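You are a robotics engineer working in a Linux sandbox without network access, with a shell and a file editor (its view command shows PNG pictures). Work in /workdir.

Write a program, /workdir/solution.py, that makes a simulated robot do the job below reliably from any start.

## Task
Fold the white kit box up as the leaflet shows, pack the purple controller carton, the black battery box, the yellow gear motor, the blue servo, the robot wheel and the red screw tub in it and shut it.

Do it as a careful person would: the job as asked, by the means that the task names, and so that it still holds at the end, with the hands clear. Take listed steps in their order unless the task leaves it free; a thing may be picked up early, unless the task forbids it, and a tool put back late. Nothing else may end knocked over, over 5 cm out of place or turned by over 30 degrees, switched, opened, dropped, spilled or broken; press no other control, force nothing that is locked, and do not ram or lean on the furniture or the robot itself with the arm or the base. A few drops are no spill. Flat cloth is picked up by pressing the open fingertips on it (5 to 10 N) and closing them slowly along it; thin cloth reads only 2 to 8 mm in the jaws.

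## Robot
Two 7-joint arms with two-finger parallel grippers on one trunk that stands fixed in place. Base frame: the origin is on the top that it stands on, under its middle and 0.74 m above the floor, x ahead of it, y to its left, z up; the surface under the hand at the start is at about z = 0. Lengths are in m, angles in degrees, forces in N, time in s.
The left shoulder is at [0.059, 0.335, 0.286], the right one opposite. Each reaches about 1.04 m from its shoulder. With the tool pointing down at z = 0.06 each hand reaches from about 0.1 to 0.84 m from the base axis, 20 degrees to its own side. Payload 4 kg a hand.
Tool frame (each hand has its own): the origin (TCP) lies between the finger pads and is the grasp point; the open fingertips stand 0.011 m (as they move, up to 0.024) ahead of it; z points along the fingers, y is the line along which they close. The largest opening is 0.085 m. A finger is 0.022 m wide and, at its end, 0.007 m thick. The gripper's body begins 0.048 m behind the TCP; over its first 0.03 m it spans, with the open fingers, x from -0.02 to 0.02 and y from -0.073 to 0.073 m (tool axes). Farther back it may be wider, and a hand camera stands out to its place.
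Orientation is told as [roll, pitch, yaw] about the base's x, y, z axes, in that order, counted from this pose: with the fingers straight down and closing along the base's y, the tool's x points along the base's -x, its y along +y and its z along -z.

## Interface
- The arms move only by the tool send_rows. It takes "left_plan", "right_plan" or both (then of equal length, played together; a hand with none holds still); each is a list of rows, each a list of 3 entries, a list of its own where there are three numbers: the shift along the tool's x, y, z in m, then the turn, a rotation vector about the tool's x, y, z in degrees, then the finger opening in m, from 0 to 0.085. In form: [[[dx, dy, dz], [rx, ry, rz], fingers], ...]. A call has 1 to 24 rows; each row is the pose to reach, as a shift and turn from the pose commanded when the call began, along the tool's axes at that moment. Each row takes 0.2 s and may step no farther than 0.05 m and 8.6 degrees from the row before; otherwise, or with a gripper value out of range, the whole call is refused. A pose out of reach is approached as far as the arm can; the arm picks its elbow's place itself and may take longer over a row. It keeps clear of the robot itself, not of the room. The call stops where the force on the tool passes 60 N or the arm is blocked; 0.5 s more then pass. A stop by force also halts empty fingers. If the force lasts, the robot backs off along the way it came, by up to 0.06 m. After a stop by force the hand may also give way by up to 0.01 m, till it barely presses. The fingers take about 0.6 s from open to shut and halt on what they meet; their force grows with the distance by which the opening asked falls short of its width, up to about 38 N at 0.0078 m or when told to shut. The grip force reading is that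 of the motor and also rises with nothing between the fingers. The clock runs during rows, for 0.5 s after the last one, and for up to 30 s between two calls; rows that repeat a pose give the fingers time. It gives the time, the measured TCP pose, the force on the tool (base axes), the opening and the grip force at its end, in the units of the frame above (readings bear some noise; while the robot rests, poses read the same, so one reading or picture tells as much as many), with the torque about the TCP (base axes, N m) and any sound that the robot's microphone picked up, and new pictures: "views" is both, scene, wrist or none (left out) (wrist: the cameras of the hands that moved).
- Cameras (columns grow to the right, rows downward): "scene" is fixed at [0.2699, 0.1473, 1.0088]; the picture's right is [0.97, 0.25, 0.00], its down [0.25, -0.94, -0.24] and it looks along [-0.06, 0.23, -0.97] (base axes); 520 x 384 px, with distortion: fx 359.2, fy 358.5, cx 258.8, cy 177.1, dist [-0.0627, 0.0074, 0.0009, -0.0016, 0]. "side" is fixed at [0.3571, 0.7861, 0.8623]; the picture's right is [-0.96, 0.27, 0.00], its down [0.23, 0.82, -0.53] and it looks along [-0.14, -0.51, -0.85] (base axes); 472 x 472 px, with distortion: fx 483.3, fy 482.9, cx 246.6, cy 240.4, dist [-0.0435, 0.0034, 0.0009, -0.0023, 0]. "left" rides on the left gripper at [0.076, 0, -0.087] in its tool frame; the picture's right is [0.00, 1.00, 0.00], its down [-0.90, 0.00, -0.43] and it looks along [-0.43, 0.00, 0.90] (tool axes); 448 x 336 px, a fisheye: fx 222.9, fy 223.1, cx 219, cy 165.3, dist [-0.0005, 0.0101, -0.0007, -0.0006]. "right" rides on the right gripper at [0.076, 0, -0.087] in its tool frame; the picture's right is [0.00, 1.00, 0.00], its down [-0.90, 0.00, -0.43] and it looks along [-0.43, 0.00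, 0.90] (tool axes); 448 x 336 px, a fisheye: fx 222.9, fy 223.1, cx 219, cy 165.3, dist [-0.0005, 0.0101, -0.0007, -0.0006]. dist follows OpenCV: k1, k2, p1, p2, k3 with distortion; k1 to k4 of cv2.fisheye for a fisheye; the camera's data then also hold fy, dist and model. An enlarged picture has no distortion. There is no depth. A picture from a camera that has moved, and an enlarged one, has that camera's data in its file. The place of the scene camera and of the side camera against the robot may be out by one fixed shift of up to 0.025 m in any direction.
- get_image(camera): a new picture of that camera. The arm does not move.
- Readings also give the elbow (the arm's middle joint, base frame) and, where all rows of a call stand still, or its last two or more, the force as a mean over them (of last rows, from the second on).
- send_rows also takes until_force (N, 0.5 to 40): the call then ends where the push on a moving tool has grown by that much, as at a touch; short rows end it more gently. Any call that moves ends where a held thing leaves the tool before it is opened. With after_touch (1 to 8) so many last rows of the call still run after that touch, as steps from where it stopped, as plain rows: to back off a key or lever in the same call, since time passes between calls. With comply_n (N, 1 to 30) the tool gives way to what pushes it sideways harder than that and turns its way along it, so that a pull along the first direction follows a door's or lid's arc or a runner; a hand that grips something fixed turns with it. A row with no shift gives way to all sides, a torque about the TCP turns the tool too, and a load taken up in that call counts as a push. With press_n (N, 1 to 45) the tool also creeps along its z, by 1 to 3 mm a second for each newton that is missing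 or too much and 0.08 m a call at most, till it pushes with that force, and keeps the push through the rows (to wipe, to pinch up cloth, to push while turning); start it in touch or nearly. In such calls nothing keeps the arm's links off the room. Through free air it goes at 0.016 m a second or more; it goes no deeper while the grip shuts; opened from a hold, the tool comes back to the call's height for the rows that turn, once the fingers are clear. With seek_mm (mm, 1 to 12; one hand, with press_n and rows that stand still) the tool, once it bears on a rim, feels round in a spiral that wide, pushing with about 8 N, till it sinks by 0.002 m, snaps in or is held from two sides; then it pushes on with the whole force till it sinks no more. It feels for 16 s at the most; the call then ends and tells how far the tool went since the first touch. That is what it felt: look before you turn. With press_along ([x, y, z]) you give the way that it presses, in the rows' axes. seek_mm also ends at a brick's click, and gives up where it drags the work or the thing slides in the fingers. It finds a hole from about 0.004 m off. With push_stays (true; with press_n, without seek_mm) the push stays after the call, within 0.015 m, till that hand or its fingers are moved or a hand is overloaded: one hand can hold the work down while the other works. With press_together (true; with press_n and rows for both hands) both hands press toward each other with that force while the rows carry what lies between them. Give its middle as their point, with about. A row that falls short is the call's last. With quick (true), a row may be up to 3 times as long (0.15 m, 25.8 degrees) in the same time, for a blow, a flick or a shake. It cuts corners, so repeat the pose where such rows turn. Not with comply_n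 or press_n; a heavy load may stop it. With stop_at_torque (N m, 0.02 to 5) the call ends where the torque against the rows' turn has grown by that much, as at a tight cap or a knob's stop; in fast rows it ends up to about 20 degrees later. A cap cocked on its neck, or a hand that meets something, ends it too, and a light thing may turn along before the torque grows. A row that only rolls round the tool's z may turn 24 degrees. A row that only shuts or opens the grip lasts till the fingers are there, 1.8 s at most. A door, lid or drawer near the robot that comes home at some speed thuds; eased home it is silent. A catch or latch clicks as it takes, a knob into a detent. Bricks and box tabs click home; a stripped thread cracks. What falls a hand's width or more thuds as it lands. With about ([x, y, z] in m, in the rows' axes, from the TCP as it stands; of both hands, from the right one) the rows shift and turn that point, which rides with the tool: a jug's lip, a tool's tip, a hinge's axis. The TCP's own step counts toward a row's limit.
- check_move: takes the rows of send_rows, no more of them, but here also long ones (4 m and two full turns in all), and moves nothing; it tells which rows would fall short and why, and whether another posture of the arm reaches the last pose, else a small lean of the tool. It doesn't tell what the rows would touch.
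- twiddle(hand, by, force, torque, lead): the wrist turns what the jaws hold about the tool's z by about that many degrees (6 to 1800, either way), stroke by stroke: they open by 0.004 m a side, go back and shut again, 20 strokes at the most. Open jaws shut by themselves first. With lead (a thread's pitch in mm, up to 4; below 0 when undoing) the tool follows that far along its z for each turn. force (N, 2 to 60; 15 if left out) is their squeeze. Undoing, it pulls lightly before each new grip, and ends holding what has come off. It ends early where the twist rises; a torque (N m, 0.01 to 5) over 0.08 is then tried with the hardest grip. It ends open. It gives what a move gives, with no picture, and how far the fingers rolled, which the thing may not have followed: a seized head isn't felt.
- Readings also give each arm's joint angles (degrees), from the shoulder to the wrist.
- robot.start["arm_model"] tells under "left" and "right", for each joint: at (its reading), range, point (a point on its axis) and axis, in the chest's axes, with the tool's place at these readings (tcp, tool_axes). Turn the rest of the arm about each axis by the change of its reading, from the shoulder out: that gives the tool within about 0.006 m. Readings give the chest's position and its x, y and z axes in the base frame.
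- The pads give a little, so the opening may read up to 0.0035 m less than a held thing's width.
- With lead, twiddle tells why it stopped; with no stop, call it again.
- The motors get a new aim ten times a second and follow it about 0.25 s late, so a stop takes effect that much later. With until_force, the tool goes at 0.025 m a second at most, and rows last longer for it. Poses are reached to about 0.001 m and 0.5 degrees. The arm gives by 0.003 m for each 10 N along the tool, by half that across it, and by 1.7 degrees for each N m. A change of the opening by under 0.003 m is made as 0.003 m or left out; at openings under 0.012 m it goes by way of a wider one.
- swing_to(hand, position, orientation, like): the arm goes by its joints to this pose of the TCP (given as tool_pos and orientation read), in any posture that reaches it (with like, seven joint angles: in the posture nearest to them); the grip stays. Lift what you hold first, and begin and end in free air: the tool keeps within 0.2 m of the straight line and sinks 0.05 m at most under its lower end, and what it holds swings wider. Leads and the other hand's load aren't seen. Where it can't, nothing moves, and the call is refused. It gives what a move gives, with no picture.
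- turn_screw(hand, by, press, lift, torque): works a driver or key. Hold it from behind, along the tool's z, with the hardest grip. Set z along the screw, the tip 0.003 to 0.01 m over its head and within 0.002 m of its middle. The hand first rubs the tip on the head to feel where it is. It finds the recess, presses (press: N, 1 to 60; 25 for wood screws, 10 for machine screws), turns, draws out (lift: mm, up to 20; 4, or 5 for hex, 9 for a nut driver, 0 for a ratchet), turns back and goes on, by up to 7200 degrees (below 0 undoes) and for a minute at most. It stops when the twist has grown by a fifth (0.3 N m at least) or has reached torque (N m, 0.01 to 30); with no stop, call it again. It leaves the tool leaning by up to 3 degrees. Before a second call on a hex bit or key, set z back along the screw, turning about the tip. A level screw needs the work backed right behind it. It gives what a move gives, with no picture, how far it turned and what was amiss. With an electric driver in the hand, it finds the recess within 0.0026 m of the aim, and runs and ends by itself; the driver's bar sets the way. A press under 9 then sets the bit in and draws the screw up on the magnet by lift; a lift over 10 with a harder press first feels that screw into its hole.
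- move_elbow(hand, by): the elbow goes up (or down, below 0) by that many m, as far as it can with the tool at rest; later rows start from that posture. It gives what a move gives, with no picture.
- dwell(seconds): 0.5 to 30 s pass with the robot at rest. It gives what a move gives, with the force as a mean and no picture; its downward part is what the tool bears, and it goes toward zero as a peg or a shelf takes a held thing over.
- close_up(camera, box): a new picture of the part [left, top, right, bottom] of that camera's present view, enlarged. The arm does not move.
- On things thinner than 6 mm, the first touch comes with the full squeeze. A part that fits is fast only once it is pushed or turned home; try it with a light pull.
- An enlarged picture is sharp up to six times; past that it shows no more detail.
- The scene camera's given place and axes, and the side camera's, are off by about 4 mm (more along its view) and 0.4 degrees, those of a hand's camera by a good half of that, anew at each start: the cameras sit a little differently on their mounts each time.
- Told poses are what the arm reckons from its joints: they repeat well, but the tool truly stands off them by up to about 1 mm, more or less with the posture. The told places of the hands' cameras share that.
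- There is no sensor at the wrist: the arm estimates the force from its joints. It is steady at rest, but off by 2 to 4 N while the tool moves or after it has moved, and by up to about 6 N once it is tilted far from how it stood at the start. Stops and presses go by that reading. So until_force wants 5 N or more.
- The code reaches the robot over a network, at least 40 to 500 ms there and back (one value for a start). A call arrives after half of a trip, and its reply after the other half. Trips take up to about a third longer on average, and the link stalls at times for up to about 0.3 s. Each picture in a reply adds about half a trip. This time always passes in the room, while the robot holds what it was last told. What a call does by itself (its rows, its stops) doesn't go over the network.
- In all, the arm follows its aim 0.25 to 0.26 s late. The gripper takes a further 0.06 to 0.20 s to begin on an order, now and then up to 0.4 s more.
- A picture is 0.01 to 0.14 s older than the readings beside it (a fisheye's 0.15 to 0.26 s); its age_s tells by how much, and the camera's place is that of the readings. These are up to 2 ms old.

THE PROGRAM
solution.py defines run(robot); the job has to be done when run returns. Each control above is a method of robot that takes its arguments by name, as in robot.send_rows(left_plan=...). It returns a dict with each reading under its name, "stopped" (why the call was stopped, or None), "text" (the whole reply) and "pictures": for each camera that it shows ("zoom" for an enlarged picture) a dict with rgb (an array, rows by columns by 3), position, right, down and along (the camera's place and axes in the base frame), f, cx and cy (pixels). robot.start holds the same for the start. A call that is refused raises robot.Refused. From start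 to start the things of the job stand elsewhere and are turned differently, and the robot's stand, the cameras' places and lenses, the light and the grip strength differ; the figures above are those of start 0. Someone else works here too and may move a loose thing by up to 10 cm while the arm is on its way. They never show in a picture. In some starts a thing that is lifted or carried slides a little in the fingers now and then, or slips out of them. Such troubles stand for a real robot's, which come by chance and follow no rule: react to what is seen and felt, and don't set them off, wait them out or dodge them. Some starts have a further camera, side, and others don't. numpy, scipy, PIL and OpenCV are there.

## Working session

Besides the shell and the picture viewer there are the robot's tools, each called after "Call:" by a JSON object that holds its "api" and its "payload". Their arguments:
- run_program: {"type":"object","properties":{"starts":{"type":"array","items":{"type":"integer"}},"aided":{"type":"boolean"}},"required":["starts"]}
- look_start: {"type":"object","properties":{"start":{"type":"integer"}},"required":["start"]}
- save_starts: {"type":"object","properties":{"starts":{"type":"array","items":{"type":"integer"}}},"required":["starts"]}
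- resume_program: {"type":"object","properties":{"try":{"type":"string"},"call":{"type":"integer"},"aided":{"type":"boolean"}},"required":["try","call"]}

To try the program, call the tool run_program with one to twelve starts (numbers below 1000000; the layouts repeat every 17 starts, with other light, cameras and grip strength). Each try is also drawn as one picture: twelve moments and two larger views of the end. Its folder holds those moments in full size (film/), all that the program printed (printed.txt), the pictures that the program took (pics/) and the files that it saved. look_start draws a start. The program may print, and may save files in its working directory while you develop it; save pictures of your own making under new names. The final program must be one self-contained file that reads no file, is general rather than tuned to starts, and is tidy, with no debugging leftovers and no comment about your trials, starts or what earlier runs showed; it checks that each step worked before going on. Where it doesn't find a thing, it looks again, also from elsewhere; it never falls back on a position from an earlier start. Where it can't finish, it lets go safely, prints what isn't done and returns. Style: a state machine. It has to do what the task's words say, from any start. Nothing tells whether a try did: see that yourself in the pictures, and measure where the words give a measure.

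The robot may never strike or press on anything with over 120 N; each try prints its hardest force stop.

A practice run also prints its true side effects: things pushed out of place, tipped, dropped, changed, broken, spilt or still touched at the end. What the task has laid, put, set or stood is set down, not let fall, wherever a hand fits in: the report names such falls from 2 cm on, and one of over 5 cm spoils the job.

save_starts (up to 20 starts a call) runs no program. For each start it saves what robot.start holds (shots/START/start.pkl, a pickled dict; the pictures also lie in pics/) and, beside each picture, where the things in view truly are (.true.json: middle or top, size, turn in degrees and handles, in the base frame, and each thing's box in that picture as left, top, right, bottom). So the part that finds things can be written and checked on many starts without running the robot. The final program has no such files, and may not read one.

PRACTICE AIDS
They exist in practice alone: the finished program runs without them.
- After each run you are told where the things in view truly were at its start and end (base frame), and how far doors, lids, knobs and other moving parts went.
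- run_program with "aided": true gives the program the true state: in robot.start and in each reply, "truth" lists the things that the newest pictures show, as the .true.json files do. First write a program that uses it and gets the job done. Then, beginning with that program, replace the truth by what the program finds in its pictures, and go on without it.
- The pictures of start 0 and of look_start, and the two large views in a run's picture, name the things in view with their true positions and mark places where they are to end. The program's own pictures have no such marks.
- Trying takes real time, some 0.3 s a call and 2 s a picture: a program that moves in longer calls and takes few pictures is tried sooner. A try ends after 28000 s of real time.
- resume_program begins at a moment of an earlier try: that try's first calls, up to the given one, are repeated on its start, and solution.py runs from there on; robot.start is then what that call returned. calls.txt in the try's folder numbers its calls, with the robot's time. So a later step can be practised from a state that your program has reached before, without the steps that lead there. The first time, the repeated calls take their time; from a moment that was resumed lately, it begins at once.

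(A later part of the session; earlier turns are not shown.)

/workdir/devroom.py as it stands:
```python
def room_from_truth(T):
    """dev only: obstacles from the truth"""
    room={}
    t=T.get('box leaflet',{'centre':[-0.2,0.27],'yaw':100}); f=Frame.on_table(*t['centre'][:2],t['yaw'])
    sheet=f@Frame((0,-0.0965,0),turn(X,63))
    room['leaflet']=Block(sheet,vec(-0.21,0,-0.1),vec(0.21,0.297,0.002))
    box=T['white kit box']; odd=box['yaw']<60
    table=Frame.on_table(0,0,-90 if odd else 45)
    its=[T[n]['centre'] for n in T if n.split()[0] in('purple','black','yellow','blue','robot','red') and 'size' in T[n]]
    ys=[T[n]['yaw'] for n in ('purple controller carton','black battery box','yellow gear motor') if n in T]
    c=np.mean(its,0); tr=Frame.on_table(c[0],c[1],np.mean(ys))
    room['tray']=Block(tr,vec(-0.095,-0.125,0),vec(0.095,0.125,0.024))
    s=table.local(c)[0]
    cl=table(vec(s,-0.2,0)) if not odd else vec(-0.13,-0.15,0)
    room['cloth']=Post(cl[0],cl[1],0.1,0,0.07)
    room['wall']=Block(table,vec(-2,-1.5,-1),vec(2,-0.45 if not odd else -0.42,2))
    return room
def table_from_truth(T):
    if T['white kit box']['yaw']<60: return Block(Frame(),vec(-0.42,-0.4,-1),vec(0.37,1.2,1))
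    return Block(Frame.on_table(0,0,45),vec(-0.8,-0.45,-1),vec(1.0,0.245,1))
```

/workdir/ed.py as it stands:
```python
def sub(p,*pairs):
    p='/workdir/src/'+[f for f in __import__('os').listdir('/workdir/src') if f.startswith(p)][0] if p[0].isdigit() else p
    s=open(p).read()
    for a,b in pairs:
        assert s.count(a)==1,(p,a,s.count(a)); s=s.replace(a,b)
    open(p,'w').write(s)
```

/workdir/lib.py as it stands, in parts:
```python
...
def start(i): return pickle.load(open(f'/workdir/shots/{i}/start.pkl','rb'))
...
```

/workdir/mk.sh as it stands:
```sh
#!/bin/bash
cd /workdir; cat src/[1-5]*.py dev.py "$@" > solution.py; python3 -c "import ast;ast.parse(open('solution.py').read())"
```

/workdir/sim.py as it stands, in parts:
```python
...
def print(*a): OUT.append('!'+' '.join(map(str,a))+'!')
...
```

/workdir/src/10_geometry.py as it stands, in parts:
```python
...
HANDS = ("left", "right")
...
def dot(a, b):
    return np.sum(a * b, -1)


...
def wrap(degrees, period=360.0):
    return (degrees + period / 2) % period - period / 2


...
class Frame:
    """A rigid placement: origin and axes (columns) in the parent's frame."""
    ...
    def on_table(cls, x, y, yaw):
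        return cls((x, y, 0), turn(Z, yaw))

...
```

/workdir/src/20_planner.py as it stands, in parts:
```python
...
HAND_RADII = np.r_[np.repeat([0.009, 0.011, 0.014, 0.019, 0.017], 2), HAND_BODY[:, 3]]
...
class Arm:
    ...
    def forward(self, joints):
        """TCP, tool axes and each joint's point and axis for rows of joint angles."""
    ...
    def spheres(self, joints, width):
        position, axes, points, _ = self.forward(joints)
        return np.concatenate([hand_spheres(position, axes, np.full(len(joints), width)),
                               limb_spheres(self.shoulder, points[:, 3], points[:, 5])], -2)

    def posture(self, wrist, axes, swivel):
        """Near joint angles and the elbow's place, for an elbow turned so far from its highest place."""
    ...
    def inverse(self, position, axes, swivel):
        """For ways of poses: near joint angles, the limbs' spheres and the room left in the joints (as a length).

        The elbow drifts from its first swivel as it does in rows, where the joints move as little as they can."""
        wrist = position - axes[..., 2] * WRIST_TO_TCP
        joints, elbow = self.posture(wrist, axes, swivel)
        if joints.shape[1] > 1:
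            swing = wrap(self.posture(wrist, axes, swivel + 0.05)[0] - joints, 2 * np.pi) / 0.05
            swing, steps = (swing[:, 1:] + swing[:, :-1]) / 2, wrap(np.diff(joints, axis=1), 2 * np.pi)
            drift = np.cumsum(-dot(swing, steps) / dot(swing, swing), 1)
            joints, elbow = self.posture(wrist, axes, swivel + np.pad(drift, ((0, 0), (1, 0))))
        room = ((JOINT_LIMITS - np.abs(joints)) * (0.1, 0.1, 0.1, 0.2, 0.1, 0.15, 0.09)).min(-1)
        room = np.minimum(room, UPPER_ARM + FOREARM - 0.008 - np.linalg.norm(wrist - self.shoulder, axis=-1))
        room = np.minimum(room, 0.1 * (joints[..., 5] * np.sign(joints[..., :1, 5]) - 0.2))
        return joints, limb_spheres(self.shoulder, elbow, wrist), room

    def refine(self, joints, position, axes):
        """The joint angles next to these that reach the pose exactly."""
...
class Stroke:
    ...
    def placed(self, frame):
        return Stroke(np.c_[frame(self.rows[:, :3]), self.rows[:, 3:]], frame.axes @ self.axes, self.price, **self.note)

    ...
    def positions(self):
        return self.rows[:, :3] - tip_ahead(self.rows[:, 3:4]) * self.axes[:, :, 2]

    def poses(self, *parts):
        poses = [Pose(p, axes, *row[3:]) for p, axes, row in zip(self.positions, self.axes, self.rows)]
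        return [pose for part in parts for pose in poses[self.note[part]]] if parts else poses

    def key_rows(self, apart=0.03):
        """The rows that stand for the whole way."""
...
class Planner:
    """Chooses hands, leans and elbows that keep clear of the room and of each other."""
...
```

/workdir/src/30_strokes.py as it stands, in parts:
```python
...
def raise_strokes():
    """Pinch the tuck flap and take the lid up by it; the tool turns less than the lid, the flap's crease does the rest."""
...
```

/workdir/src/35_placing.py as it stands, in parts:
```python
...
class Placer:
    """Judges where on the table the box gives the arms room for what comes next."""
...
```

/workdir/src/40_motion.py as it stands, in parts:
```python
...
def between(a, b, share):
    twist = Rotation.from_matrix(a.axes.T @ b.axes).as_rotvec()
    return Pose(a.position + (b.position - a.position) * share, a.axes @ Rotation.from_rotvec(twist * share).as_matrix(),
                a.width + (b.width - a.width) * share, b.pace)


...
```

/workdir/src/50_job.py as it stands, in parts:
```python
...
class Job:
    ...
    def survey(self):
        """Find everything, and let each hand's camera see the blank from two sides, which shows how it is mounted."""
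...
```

View /workdir/v/a.png

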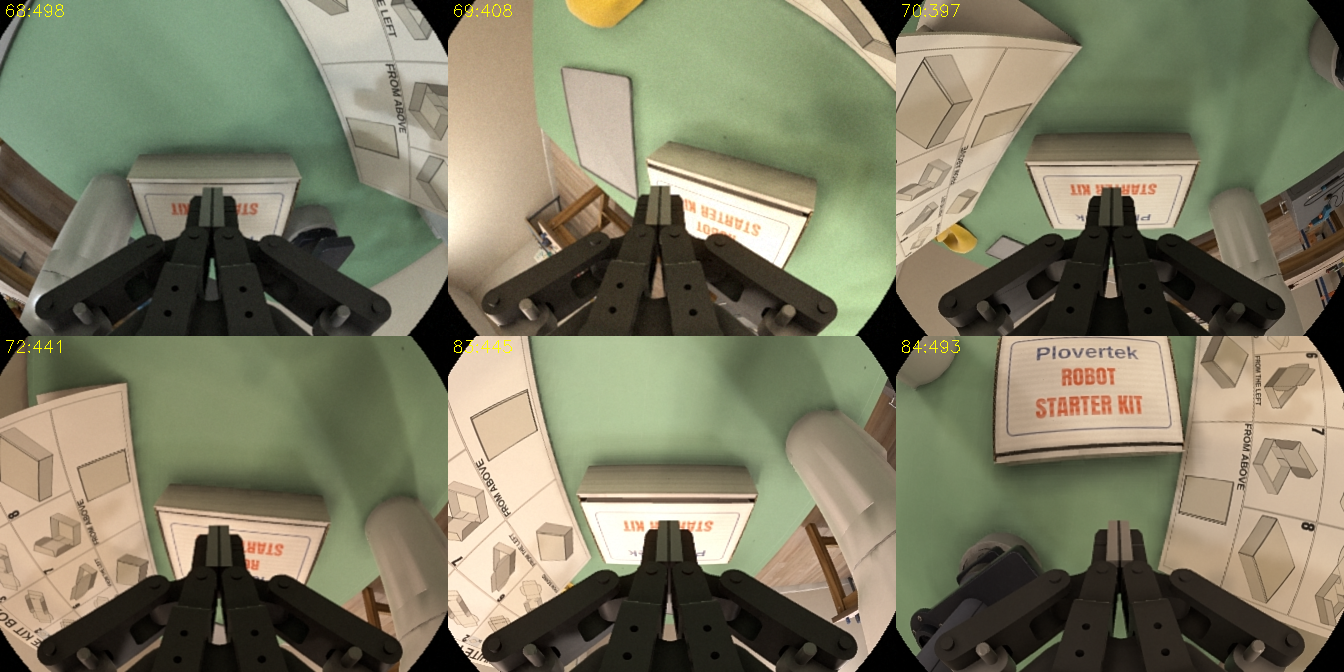

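```bash
cd /workdir && cat sim.py; cat o1.txt
```

```text
import os; os.environ['OMP_NUM_THREADS']='1'; os.environ['OPENBLAS_NUM_THREADS']='1'
exec(open('/workdir/ld.py').read())
OUT=[]
def print(*a): OUT.append('!'+' '.join(map(str,a))+'!')
class Fake:
    class Refused(Exception): pass
    def __init__(s,st):
        s.start=st; s.arms={h:Arm(h,st) for h in HANDS}; s.q={h:np.radians(st[h+'_joint angles']) for h in HANDS}; s.w={h:0.085 for h in HANDS}; s.t=0; s.n=0; s.T={}; s.job=None; s.worst={}
        s.aim={h:s.fk(h) for h in HANDS}
    def fk(s,h): return tuple(a[0] for a in s.arms[h].forward(s.q[h][None])[:2])
    def reply(s,**k):
        r=dict(stopped=None,time=s.t,**k); s.n+=1
        for h in HANDS:
            p,a=s.fk(h); w=s.w[h]; j=s.job
            if j.step in KINDS and w==0 and (j.held or p[2]<0.05): w=KINDS[j.step].width
            r.update({h+'_tool_pos':p,h+'_orientation':Rotation.from_matrix(a@TOOL_DOWN).as_euler('xyz',degrees=True),h+'_width':w,h+'_joint angles':np.degrees(s.q[h]),h+'_wrist_force':[0,0,0]})
        return r
    def hit(s,what):
        S={h:s.arms[h].spheres(s.q[h][None],s.w[h]) for h in HANDS}; j=s.job
        g={'arms':gap_between(S['left'],S['right'],ARM_RADII)[0]}
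        for h in HANDS:
            g['stand']=min(g.get('stand',1),clearance(POLE+ARM_BASE[OTHER[h]],S[h],ARM_RADII)[0])
            for n,o in j.planner.things.items():
                if n!='tray' or j.step not in KINDS: g[n]=min(g.get(n,1),clearance([o],S[h],ARM_RADII)[0])
        for n,v in g.items():
            if v<-0.004 and os.environ.get('DBG'):
                _print(n,j.step,what,round(v*1000),{h:np.degrees(s.q[h]).round() for h in HANDS}); _print([(c.hand,c.room,np.degrees(c.joints).round()) for c in j.plan[1:] if c]); _tb.print_stack(limit=7); sys.exit()
            if v<0.001: s.worst[n,ab(j.step or 'x'),what]=min(s.worst.get((n,ab(j.step or 'x'),what),1),v)
    def send_rows(s,**k):
        plans={h:k[h+'_plan'] for h in HANDS if h+'_plan' in k}; base=dict(s.aim); extra={}
        for i in range(len(next(iter(plans.values())))):
            for h,rows in plans.items():
                sh,tw,w=rows[i]; p=base[h][0]+base[h][1]@sh; a=base[h][1]@Rotation.from_rotvec(tw,degrees=True).as_matrix()
                q=np.clip(s.arms[h].refine(s.q[h],p,a),-JOINT_LIMITS-0.02,JOINT_LIMITS+0.02)
                for _ in range(6):
                    q2=s.arms[h].refine(q,p,a)
                    if (np.abs(q2)<JOINT_LIMITS+0.02).all(): q=q2; break
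                    q=np.clip(q2,-JOINT_LIMITS+0.05,JOINT_LIMITS-0.05)
                s.q[h]=q; s.w[h]=w; s.aim[h]=(p,a)
                if np.linalg.norm(s.fk(h)[0]-p)>0.004: extra={'out of reach':1}; s.aim[h]=s.fk(h)
            s.t+=0.2
            if i%2==0: s.hit('rows')
        s.t+=0.8; return s.reply(**extra)
    def swing_to(s,hand,position,orientation,like):
        q=s.arms[hand].refine(np.radians(like),np.array(position),Rotation.from_euler('xyz',orientation,degrees=True).as_matrix()@TOOL_DOWN); q0=s.q[hand]
        for f in np.linspace(0,1,12): s.q[hand]=q0+f*(q-q0); s.hit('swing')
        s.t+=1+np.degrees(np.abs(q-q0).max())/18; s.aim[hand]=s.fk(hand); return s.reply()
class FakeEyes(Eyes):
    def look(s,*c): return [None]*len(c)
    def find_all(s,v): s.tracker.put_box(s.box0,0.0005); s.table,s.tray=s.R['table'],s.R['tray']; return True
    def obstacles(s,v): return s.R['things']
    def follow_box(s,views,outcomes=None,reach=0):
        t=s.tracker; d=min(t.doubt(),0.004)*0.4; t.put_box(t.box.moved(*s.rng.normal(0,1,3)*(d,d,d*200)),0.0003); t.cov[3:15,3:15]*=0; t.cov+=1e-9*np.eye(len(t.cov)); t.cov[3:18,3:18]=1e-5*np.eye(15)
        if outcomes: s.votes=s.votes*0; s.votes[-1]=999
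        return 'seen'
    def find_item(s,name,views,near=None,reach=0):
        j=s.robot.job
        if np.linalg.norm(near-j.box.origin)<0.08 and j.step==name and j.tries[name]: s.true[name]=j.box@slot_of(KINDS[name])
        if name not in j.todo: s.true[name]=j.box@slot_of(KINDS[name])
        s.items[name]=s.true[name]; return True
def shuffle(e,rng):
    R=e.R; tb=R['table'].frame; lf=R['things']["leaflet's foot"].frame; old=R['tray']; cells=MAP_GRID[R['things']['heaps'].field<0]
    if tb.local(lf.origin)[1]>0: tb=Frame(tb.origin,tb.axes@turn(Z,180))
    U=rng.uniform
    while True:
        box=tb.moved(U(0.08,0.19),U(0.055,0.135),U(64,102)); leaf=tb.moved(U(0.04,0.17),U(-0.235,-0.15),U(168,194)); tray=tb.moved(U(0.455,0.505),U(0.13,0.178),U(164,198))
        th={**R['things'],"leaflet": Block(leaf @ LEAFLET_SLOPE, vec(-0.21, 0, -0.1), vec(0.21, 0.297, 0.002)),"leaflet's foot": Block(leaf, vec(-0.21, -0.0965, 0), vec(0.21, 0.0965, 0.004)),"tray": Block(tray, vec(-0.095, -0.125, 0), vec(0.095, 0.125, 0.024))}
        rim=box(rim_points(Frame(),{})); outl=lambda f,a,b:f(dense_outline(np.array([(-a,-b,0.01),(a,-b,0.01),(a,b,0.01),(-a,b,0.01)]),0.01))
        if clearance(list(th.values()),rim)>0.002 and clearance(STAND,box(RIMS['floor']+0.01*Z))>0.025 and clearance(STAND+[th['heaps'],th['back of the room']],outl(leaf,.21,.0965))>0.005 and clearance(STAND+[th['heaps'],th["leaflet's foot"]],outl(tray,.095,.125))>0.005: break
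    if abs(wrap(old.yaw-tray.yaw))>90: tray=tray.moved(0,0,180)
    e.true={n:tray@Frame(old.local(f.origin),old.axes.T@f.axes) for n,f in e.true.items()}; R['things'],R['tray'],e.box0=th,tray,box
def simulate(i,seed=0):
    k=27 if i%17==10 else i; st=lib.start(k); T=lib.truth(k); r=Fake(st); j=r.job=Job(r); OUT.clear(); fr=lambda t:Frame.on_table(*t['centre'][:2],t['yaw'])
    j.planner.random=np.random.default_rng(seed)
    e=j.eyes=FakeEyes(r,j.hands); e.R=load_snap(open(f'/workdir/rooms/{i%17}.z','rb').read()); e.rng=np.random.default_rng(seed); e.box0=fr(T['white kit box']); e.true={n:fr(T[n]) for n in KINDS}
    h=e.R['things']['heaps']; e.R['things']['heaps']=Heaps((h.field<0)&(np.linalg.norm(MAP_GRID-e.R['tray'].origin,axis=-1)<0.42)&(clearance(STAND+[e.R['things']["leaflet's foot"]],MAP_GRID[:,:,None])>0.07),0.08)
    if seed>=10: shuffle(e,np.random.default_rng(seed*17+i))
    def logged(n):
        f=getattr(j,n)
        def g():
            if n=='fold': OUT.append('%s:%s%d'%(ab(j.step),j.plan[1].hand[0],j.plan[0]*1000))
            if n in('slide','fold','fetch','stow'): j.snap=snap_of(j)
            if n=='lock': j.hands.clicks=2
            b=j.box; t0=time.process_time()
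            try: res=f()
            except Trouble:
                open(f'/workdir/runs/sim/snap_{i*100+seed}.z','wb').write(j.snap); raise
            if n=='slide': OUT.append('[%d,%d,%d %ds]'%(*(j.box.origin[:2]*100),j.box.yaw,time.process_time()-t0) if apart(b,j.box,FLOOR_CORNERS)>0.001 else '[none]')
            if n=='give_up': open(f'/workdir/runs/sim/snap_{i*100+seed}.z','wb').write(j.snap)
            if n=='fetch': OUT.append('+')
            return res
        setattr(j,n,g)
    for n in ('slide','fold','fetch','stow','lock','give_up'): logged(n)
    t0=time.process_time(); j.run()
    _print(i,seed,'OK' if not j.todo else 'FAIL','t=%d cpu=%d n%d'%(r.t,time.process_time()-t0,j.placer.nudge*1000),' '.join(OUT[:-1])[:700],{' '.join(k):round(v*1000) for k,v in r.worst.items()} or '',flush=True)
os.makedirs('/workdir/runs/sim',exist_ok=True)
if __name__=='__main__':
    for a in sys.argv[1:]: simulate(*map(int,a.split(':')))
9 0 OK t=921 cpu=94 n0 [18,21,143 1s] [16,20,143 1s] ls:r0 [4,18,178 4s] rs:r8 lbe:r8 [2,17,144 5s] lfe:r12 [2,18,144 4s] rbe:r10 [7,16,84 5s] rfe:l19 fw:r12 [11,14,75 7s] iw:r9 lw:l12 [18,13,84 4s] rw:l7 tf:l10 [17,14,80 3s] bw:r2 + + + + + + [4,16,84 2s] ld:l8 {'leaflet ls rows': -3, "leaflet's foot ls rows": -3, 'back of the room bw rows': -15}
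```

```bash
cd /workdir && DBG=1 timeout 500 python3 sim.py 9 2>&1 | head -40 | cut -c1-220; cat o1.txt | tail -1
```

```text
  File "/workdir/src/50_job.py", line 31, in run
    state = state()
  File "/workdir/sim.py", line 85, in g
    try: res=f()
  File "/workdir/src/50_job.py", line 217, in fold
    self.play(worker)
  File "/workdir/src/50_job.py", line 56, in play
    self.hands.follow({choice.hand: choice.stroke.placed(self.box).poses(*parts)}, **options)
  File "/workdir/src/40_motion.py", line 65, in follow
    reply = self.note(self.robot.send_rows(**plans, **options))
  File "/workdir/sim.py", line 42, in send_rows
    if i%2==0: s.hit('rows')
  File "/workdir/sim.py", line 27, in hit
    _print(n,j.step,what,round(v*1000),{h:np.degrees(s.q[h]).round() for h in HANDS}); _print([(c.hand,c.room,np.degrees(c.joints).round()) for c in j.plan[1:] if c]); _tb.print_stack(limit=7); sys.exit()
back of the room back wall rows -6 {'left': array([ 11.,  27.,  -3., 134., -24.,  35.,  63.]), 'right': array([ 29.,  45., -58.,  91.,  -2.,  63.,   4.])}
[('right', np.float64(0.01361949694959013), array([[ 94.,  42., -26.,  87.,  23.,  57., -47.],
       [ 95.,  49., -23.,  90.,  26.,  47., -50.],
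       [ 95.,  48., -24.,  90.,  26.,  48., -50.],
       [ 86.,  43., -30.,  93.,  21.,  47., -42.],
       [ 75.,  38., -37.,  96.,  15.,  48., -33.],
       [ 62.,  36., -43.,  97.,   7.,  50., -22.],
       [ 30.,  41., -49.,  92., -11.,  65.,  12.],
       [ 44.,  35., -49.,  96.,  -3.,  56.,  -5.],
       [ 67.,  35., -41.,  95.,  12.,  52., -28.],
       [ 63.,  31., -43.,  90.,   8.,  61., -25.]])), ('left', np.float64(0.04092949647492672), array([[ 11.,  13.,  -0., 124., -17.,  59.,  54.],
       [ 12.,  26.,  -2., 133., -24.,  37.,  62.]]))]
5 0 OK t=908 cpu=124 n0 [13,14,125 1s] ls:l5 [9,9,125 1s] rs:r4 [14,15,131 8s] lfe:l21 rbe:r8 [15,12,121 3s] rfe:l8 [15,15,132 2s] [13,17,132 2s] lbe:r0 [12,14,132 10s] fw:r8 [13,13,73 9s] iw:r8 lw:l10 [18,15,87 4s] tf:l9 [16,13,82 4s] [18,14,86 4s] [16,13,81 5s] rw:l0 [19,15,86 3s] [20,17,91 3s] bw:r6 + + + + + + [6,16,91 2s] ld:l3 
```

```bash
cd /workdir && python3 - <<'E'
from ed import sub
sub('20',('''        if joints.shape[1] > 1:
            swing = wrap(self.posture(wrist, axes, swivel + 0.05)[0] - joints, 2 * np.pi) / 0.05
            swing, steps = (swing[:, 1:] + swing[:, :-1]) / 2, wrap(np.diff(joints, axis=1), 2 * np.pi)
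            drift = np.cumsum(-dot(swing, steps) / dot(swing, swing), 1)
            joints, elbow = self.posture(wrist, axes, swivel + np.pad(drift, ((0, 0), (1, 0))))
''','''        for _ in range(min((joints.shape[1] + 3) // 5, 2)):
            swing = wrap(self.posture(wrist, axes, swivel + 0.05)[0] - joints, 2 * np.pi) / 0.05
            swing, steps = (swing[:, 1:] + swing[:, :-1]) / 2, wrap(np.diff(joints, axis=1), 2 * np.pi)
            swivel = swivel + np.pad(np.cumsum(-dot(swing, steps) / dot(swing, swing), 1), ((0, 0), (1, 0)))
            joints, elbow = self.posture(wrist, axes, swivel)
'''))
E
cat > q16.py <<'E'
from ld import *
st=lib.start(9); P=Planner(st); arm=P.arms['right']; box=Frame.on_table(0.17,0.14,80)
O=raise_strokes(); print(O.positions.shape)
S=P.survey('right',O,box); errs=[]
for i in range(0,len(S),3):
    c=S[i]; poses=c.stroke.placed(box).poses(); q=arm.refine(c.joints[0],*poses[0][:2]); keys=O.strokes[0].key_rows(); Q=[q]
    for a,b in zip(poses,poses[1:]):
        for f in np.linspace(0,1,7)[1:]: q=arm.refine(q,*between(a,b,f)[:2])
        Q.append(q)
    el=arm.forward(np.array(Q))[2][:,3]
    errs.append(round(1000*np.linalg.norm(el[keys]-c.spheres[:,len(HAND_RADII)+5],axis=1).max()))
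print(errs,keys,len(poses))
for n,s in Placer(P).ahead.items(): print(n,s.work.positions.shape[1],s.hold and s.hold.positions.shape[1],end='; ')
E
python3 q16.py
```

```text
(30, 10, 3)
[14, 22] [0, 1, 3, 5, 6, 7, 10, 12, 14, 15] 16
left side 7 2; right side 7 2; left front ear 9 2; right front ear 9 2; left back ear 9 2; right back ear 9 2; front wall 8 2; inner wall 8 4; left wing 7 2; right wing 7 2; tuck flap 7 2; back wall 10 2; purple controller carton 5 None; black battery box 5 None; yellow gear motor 5 None; blue servo 5 None; robot wheel 5 None; red screw tub 5 None; lid 13 5; 
```

```bash
cd /workdir && cat >> q16.py <<'E'
print()
for box in (Frame.on_table(0.17,0.14,80),Frame.on_table(0.3,0.3,-20),Frame.on_table(0.25,0.25,40)):
  for h in HANDS:
    S=P.survey(h,O,box); arm=P.arms[h]
    for i in range(0,len(S),max(len(S)//2,1)):
        c=S[i]; poses=c.stroke.placed(box).poses(); q=arm.refine(c.joints[0],*poses[0][:2]); Q=[q]
        for a,b in zip(poses,poses[1:]):
            for f in np.linspace(0,1,7)[1:]: q=arm.refine(q,*between(a,b,f)[:2])
            Q.append(q)
        el=arm.forward(np.array(Q))[2][:,3]
        print(h,(1000*np.linalg.norm(el[keys]-c.spheres[:,len(HAND_RADII)+5],axis=1)).round())
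E
python3 q16.py | tail -12
```

```text
left [ 8.  6.  6.  8. 13. 24. 36. 38. 17. 39.]
left [ 6.  6.  6.  6.  7. 10.  8.  6.  8.  4.]
left [  9.   5.   6.   7.   9.  11.   6.   8.  11. 239.]
right [ 6.  5.  5.  6.  7.  9. 14. 12.  8.  9.]
right [ 6.  5.  5.  6.  7.  8. 12. 11.  8.  8.]
right [ 6.  5.  5.  6.  7.  9. 14. 12.  8.  9.]
left [6. 6. 6. 6. 5. 5. 7. 6. 7. 5.]
left [6. 6. 6. 6. 6. 6. 7. 7. 7. 6.]
left [6. 5. 5. 6. 7. 8. 5. 8. 8. 8.]
left [6. 6. 6. 6. 5. 5. 6. 7. 6. 6.]
left [6. 6. 6. 6. 5. 5. 7. 7. 7. 9.]
left [ 8.  3.  4.  6.  8.  9.  3.  7. 11. 10.]
```

```bash
cd /workdir && cat > q17.py <<'E'
from ld import *
src=open('/workdir/src/20_planner.py').read()
st=lib.start(9); rng=np.random.default_rng(0)
for passes in (1,2):
    exec(src.replace('range(min((joints.shape[1] + 3) // 5, 2))','range(%d)'%passes))
    P=Planner(st); A=Placer(P).ahead; out=[]; t=0
    for name in ('back wall','lid','left side'):
        O=A[name].work; keys=O.strokes[0].key_rows(); errs=[]
        for box in (Frame.on_table(0.17,0.14,80),Frame.on_table(0.3,0.3,-20),Frame.on_table(0.25,0.25,40),Frame.on_table(0.04,0.16,84),Frame.on_table(0.15,0.15,130)):
          for h in HANDS:
            t0=time.process_time(); S=P.survey(h,O,box); t+=time.process_time()-t0; arm=P.arms[h]
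            for i in range(0,len(S),max(len(S)//3,1)):
                c=S[i]; poses=c.stroke.placed(box).poses(); q=arm.refine(c.joints[0],*poses[0][:2]); Q=[q]
                for a,b in zip(poses,poses[1:]):
                    for f in np.linspace(0,1,4)[1:]: q=arm.refine(q,*between(a,b,f)[:2])
                    Q.append(q)
                el=arm.forward(np.array(Q))[2][:,3]
                errs.append((1000*np.linalg.norm(el[keys]-c.spheres[:,len(HAND_RADII)+5],axis=1)).max())
        out.append((name,len(errs),np.percentile(errs,(50,80,95)).round()))
    print(passes,out,round(t,2))
E
python3 q17.py
```

```text
1 [('back wall', 17, array([29., 42., 79.])), ('lid', 13, array([18., 21., 31.])), ('left side', 21, array([ 7., 12., 14.]))] 0.14
2 [('back wall', 15, array([ 11.,  14., 100.])), ('lid', 13, array([10., 13., 17.])), ('left side', 21, array([ 7.,  8., 10.]))] 0.18
```

```bash
cd /workdir && python3 - <<'E'
from ed import sub
sub('20',('range(min((joints.shape[1] + 3) // 5, 2))','range(min(joints.shape[1] - 1, 2))'))
E
cat e26.py; for i in $(seq 0 50); do python3 -c "
import pickle;print(int('side' in pickle.load(open('shots/$i/start.pkl','rb'))['pictures']),end='')"; done; echo; ./mk.sh e26.py; ps aux | grep -c "sim.py"
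```

```text
def dev_hook(j):
    if int(abs(j.hands.reading['left_tool_pos'][0])*1e4)%2: j.eyes.fixed=['scene']; log('NO SIDE')
111111111111111111111111111111111111111111111111111
1
```

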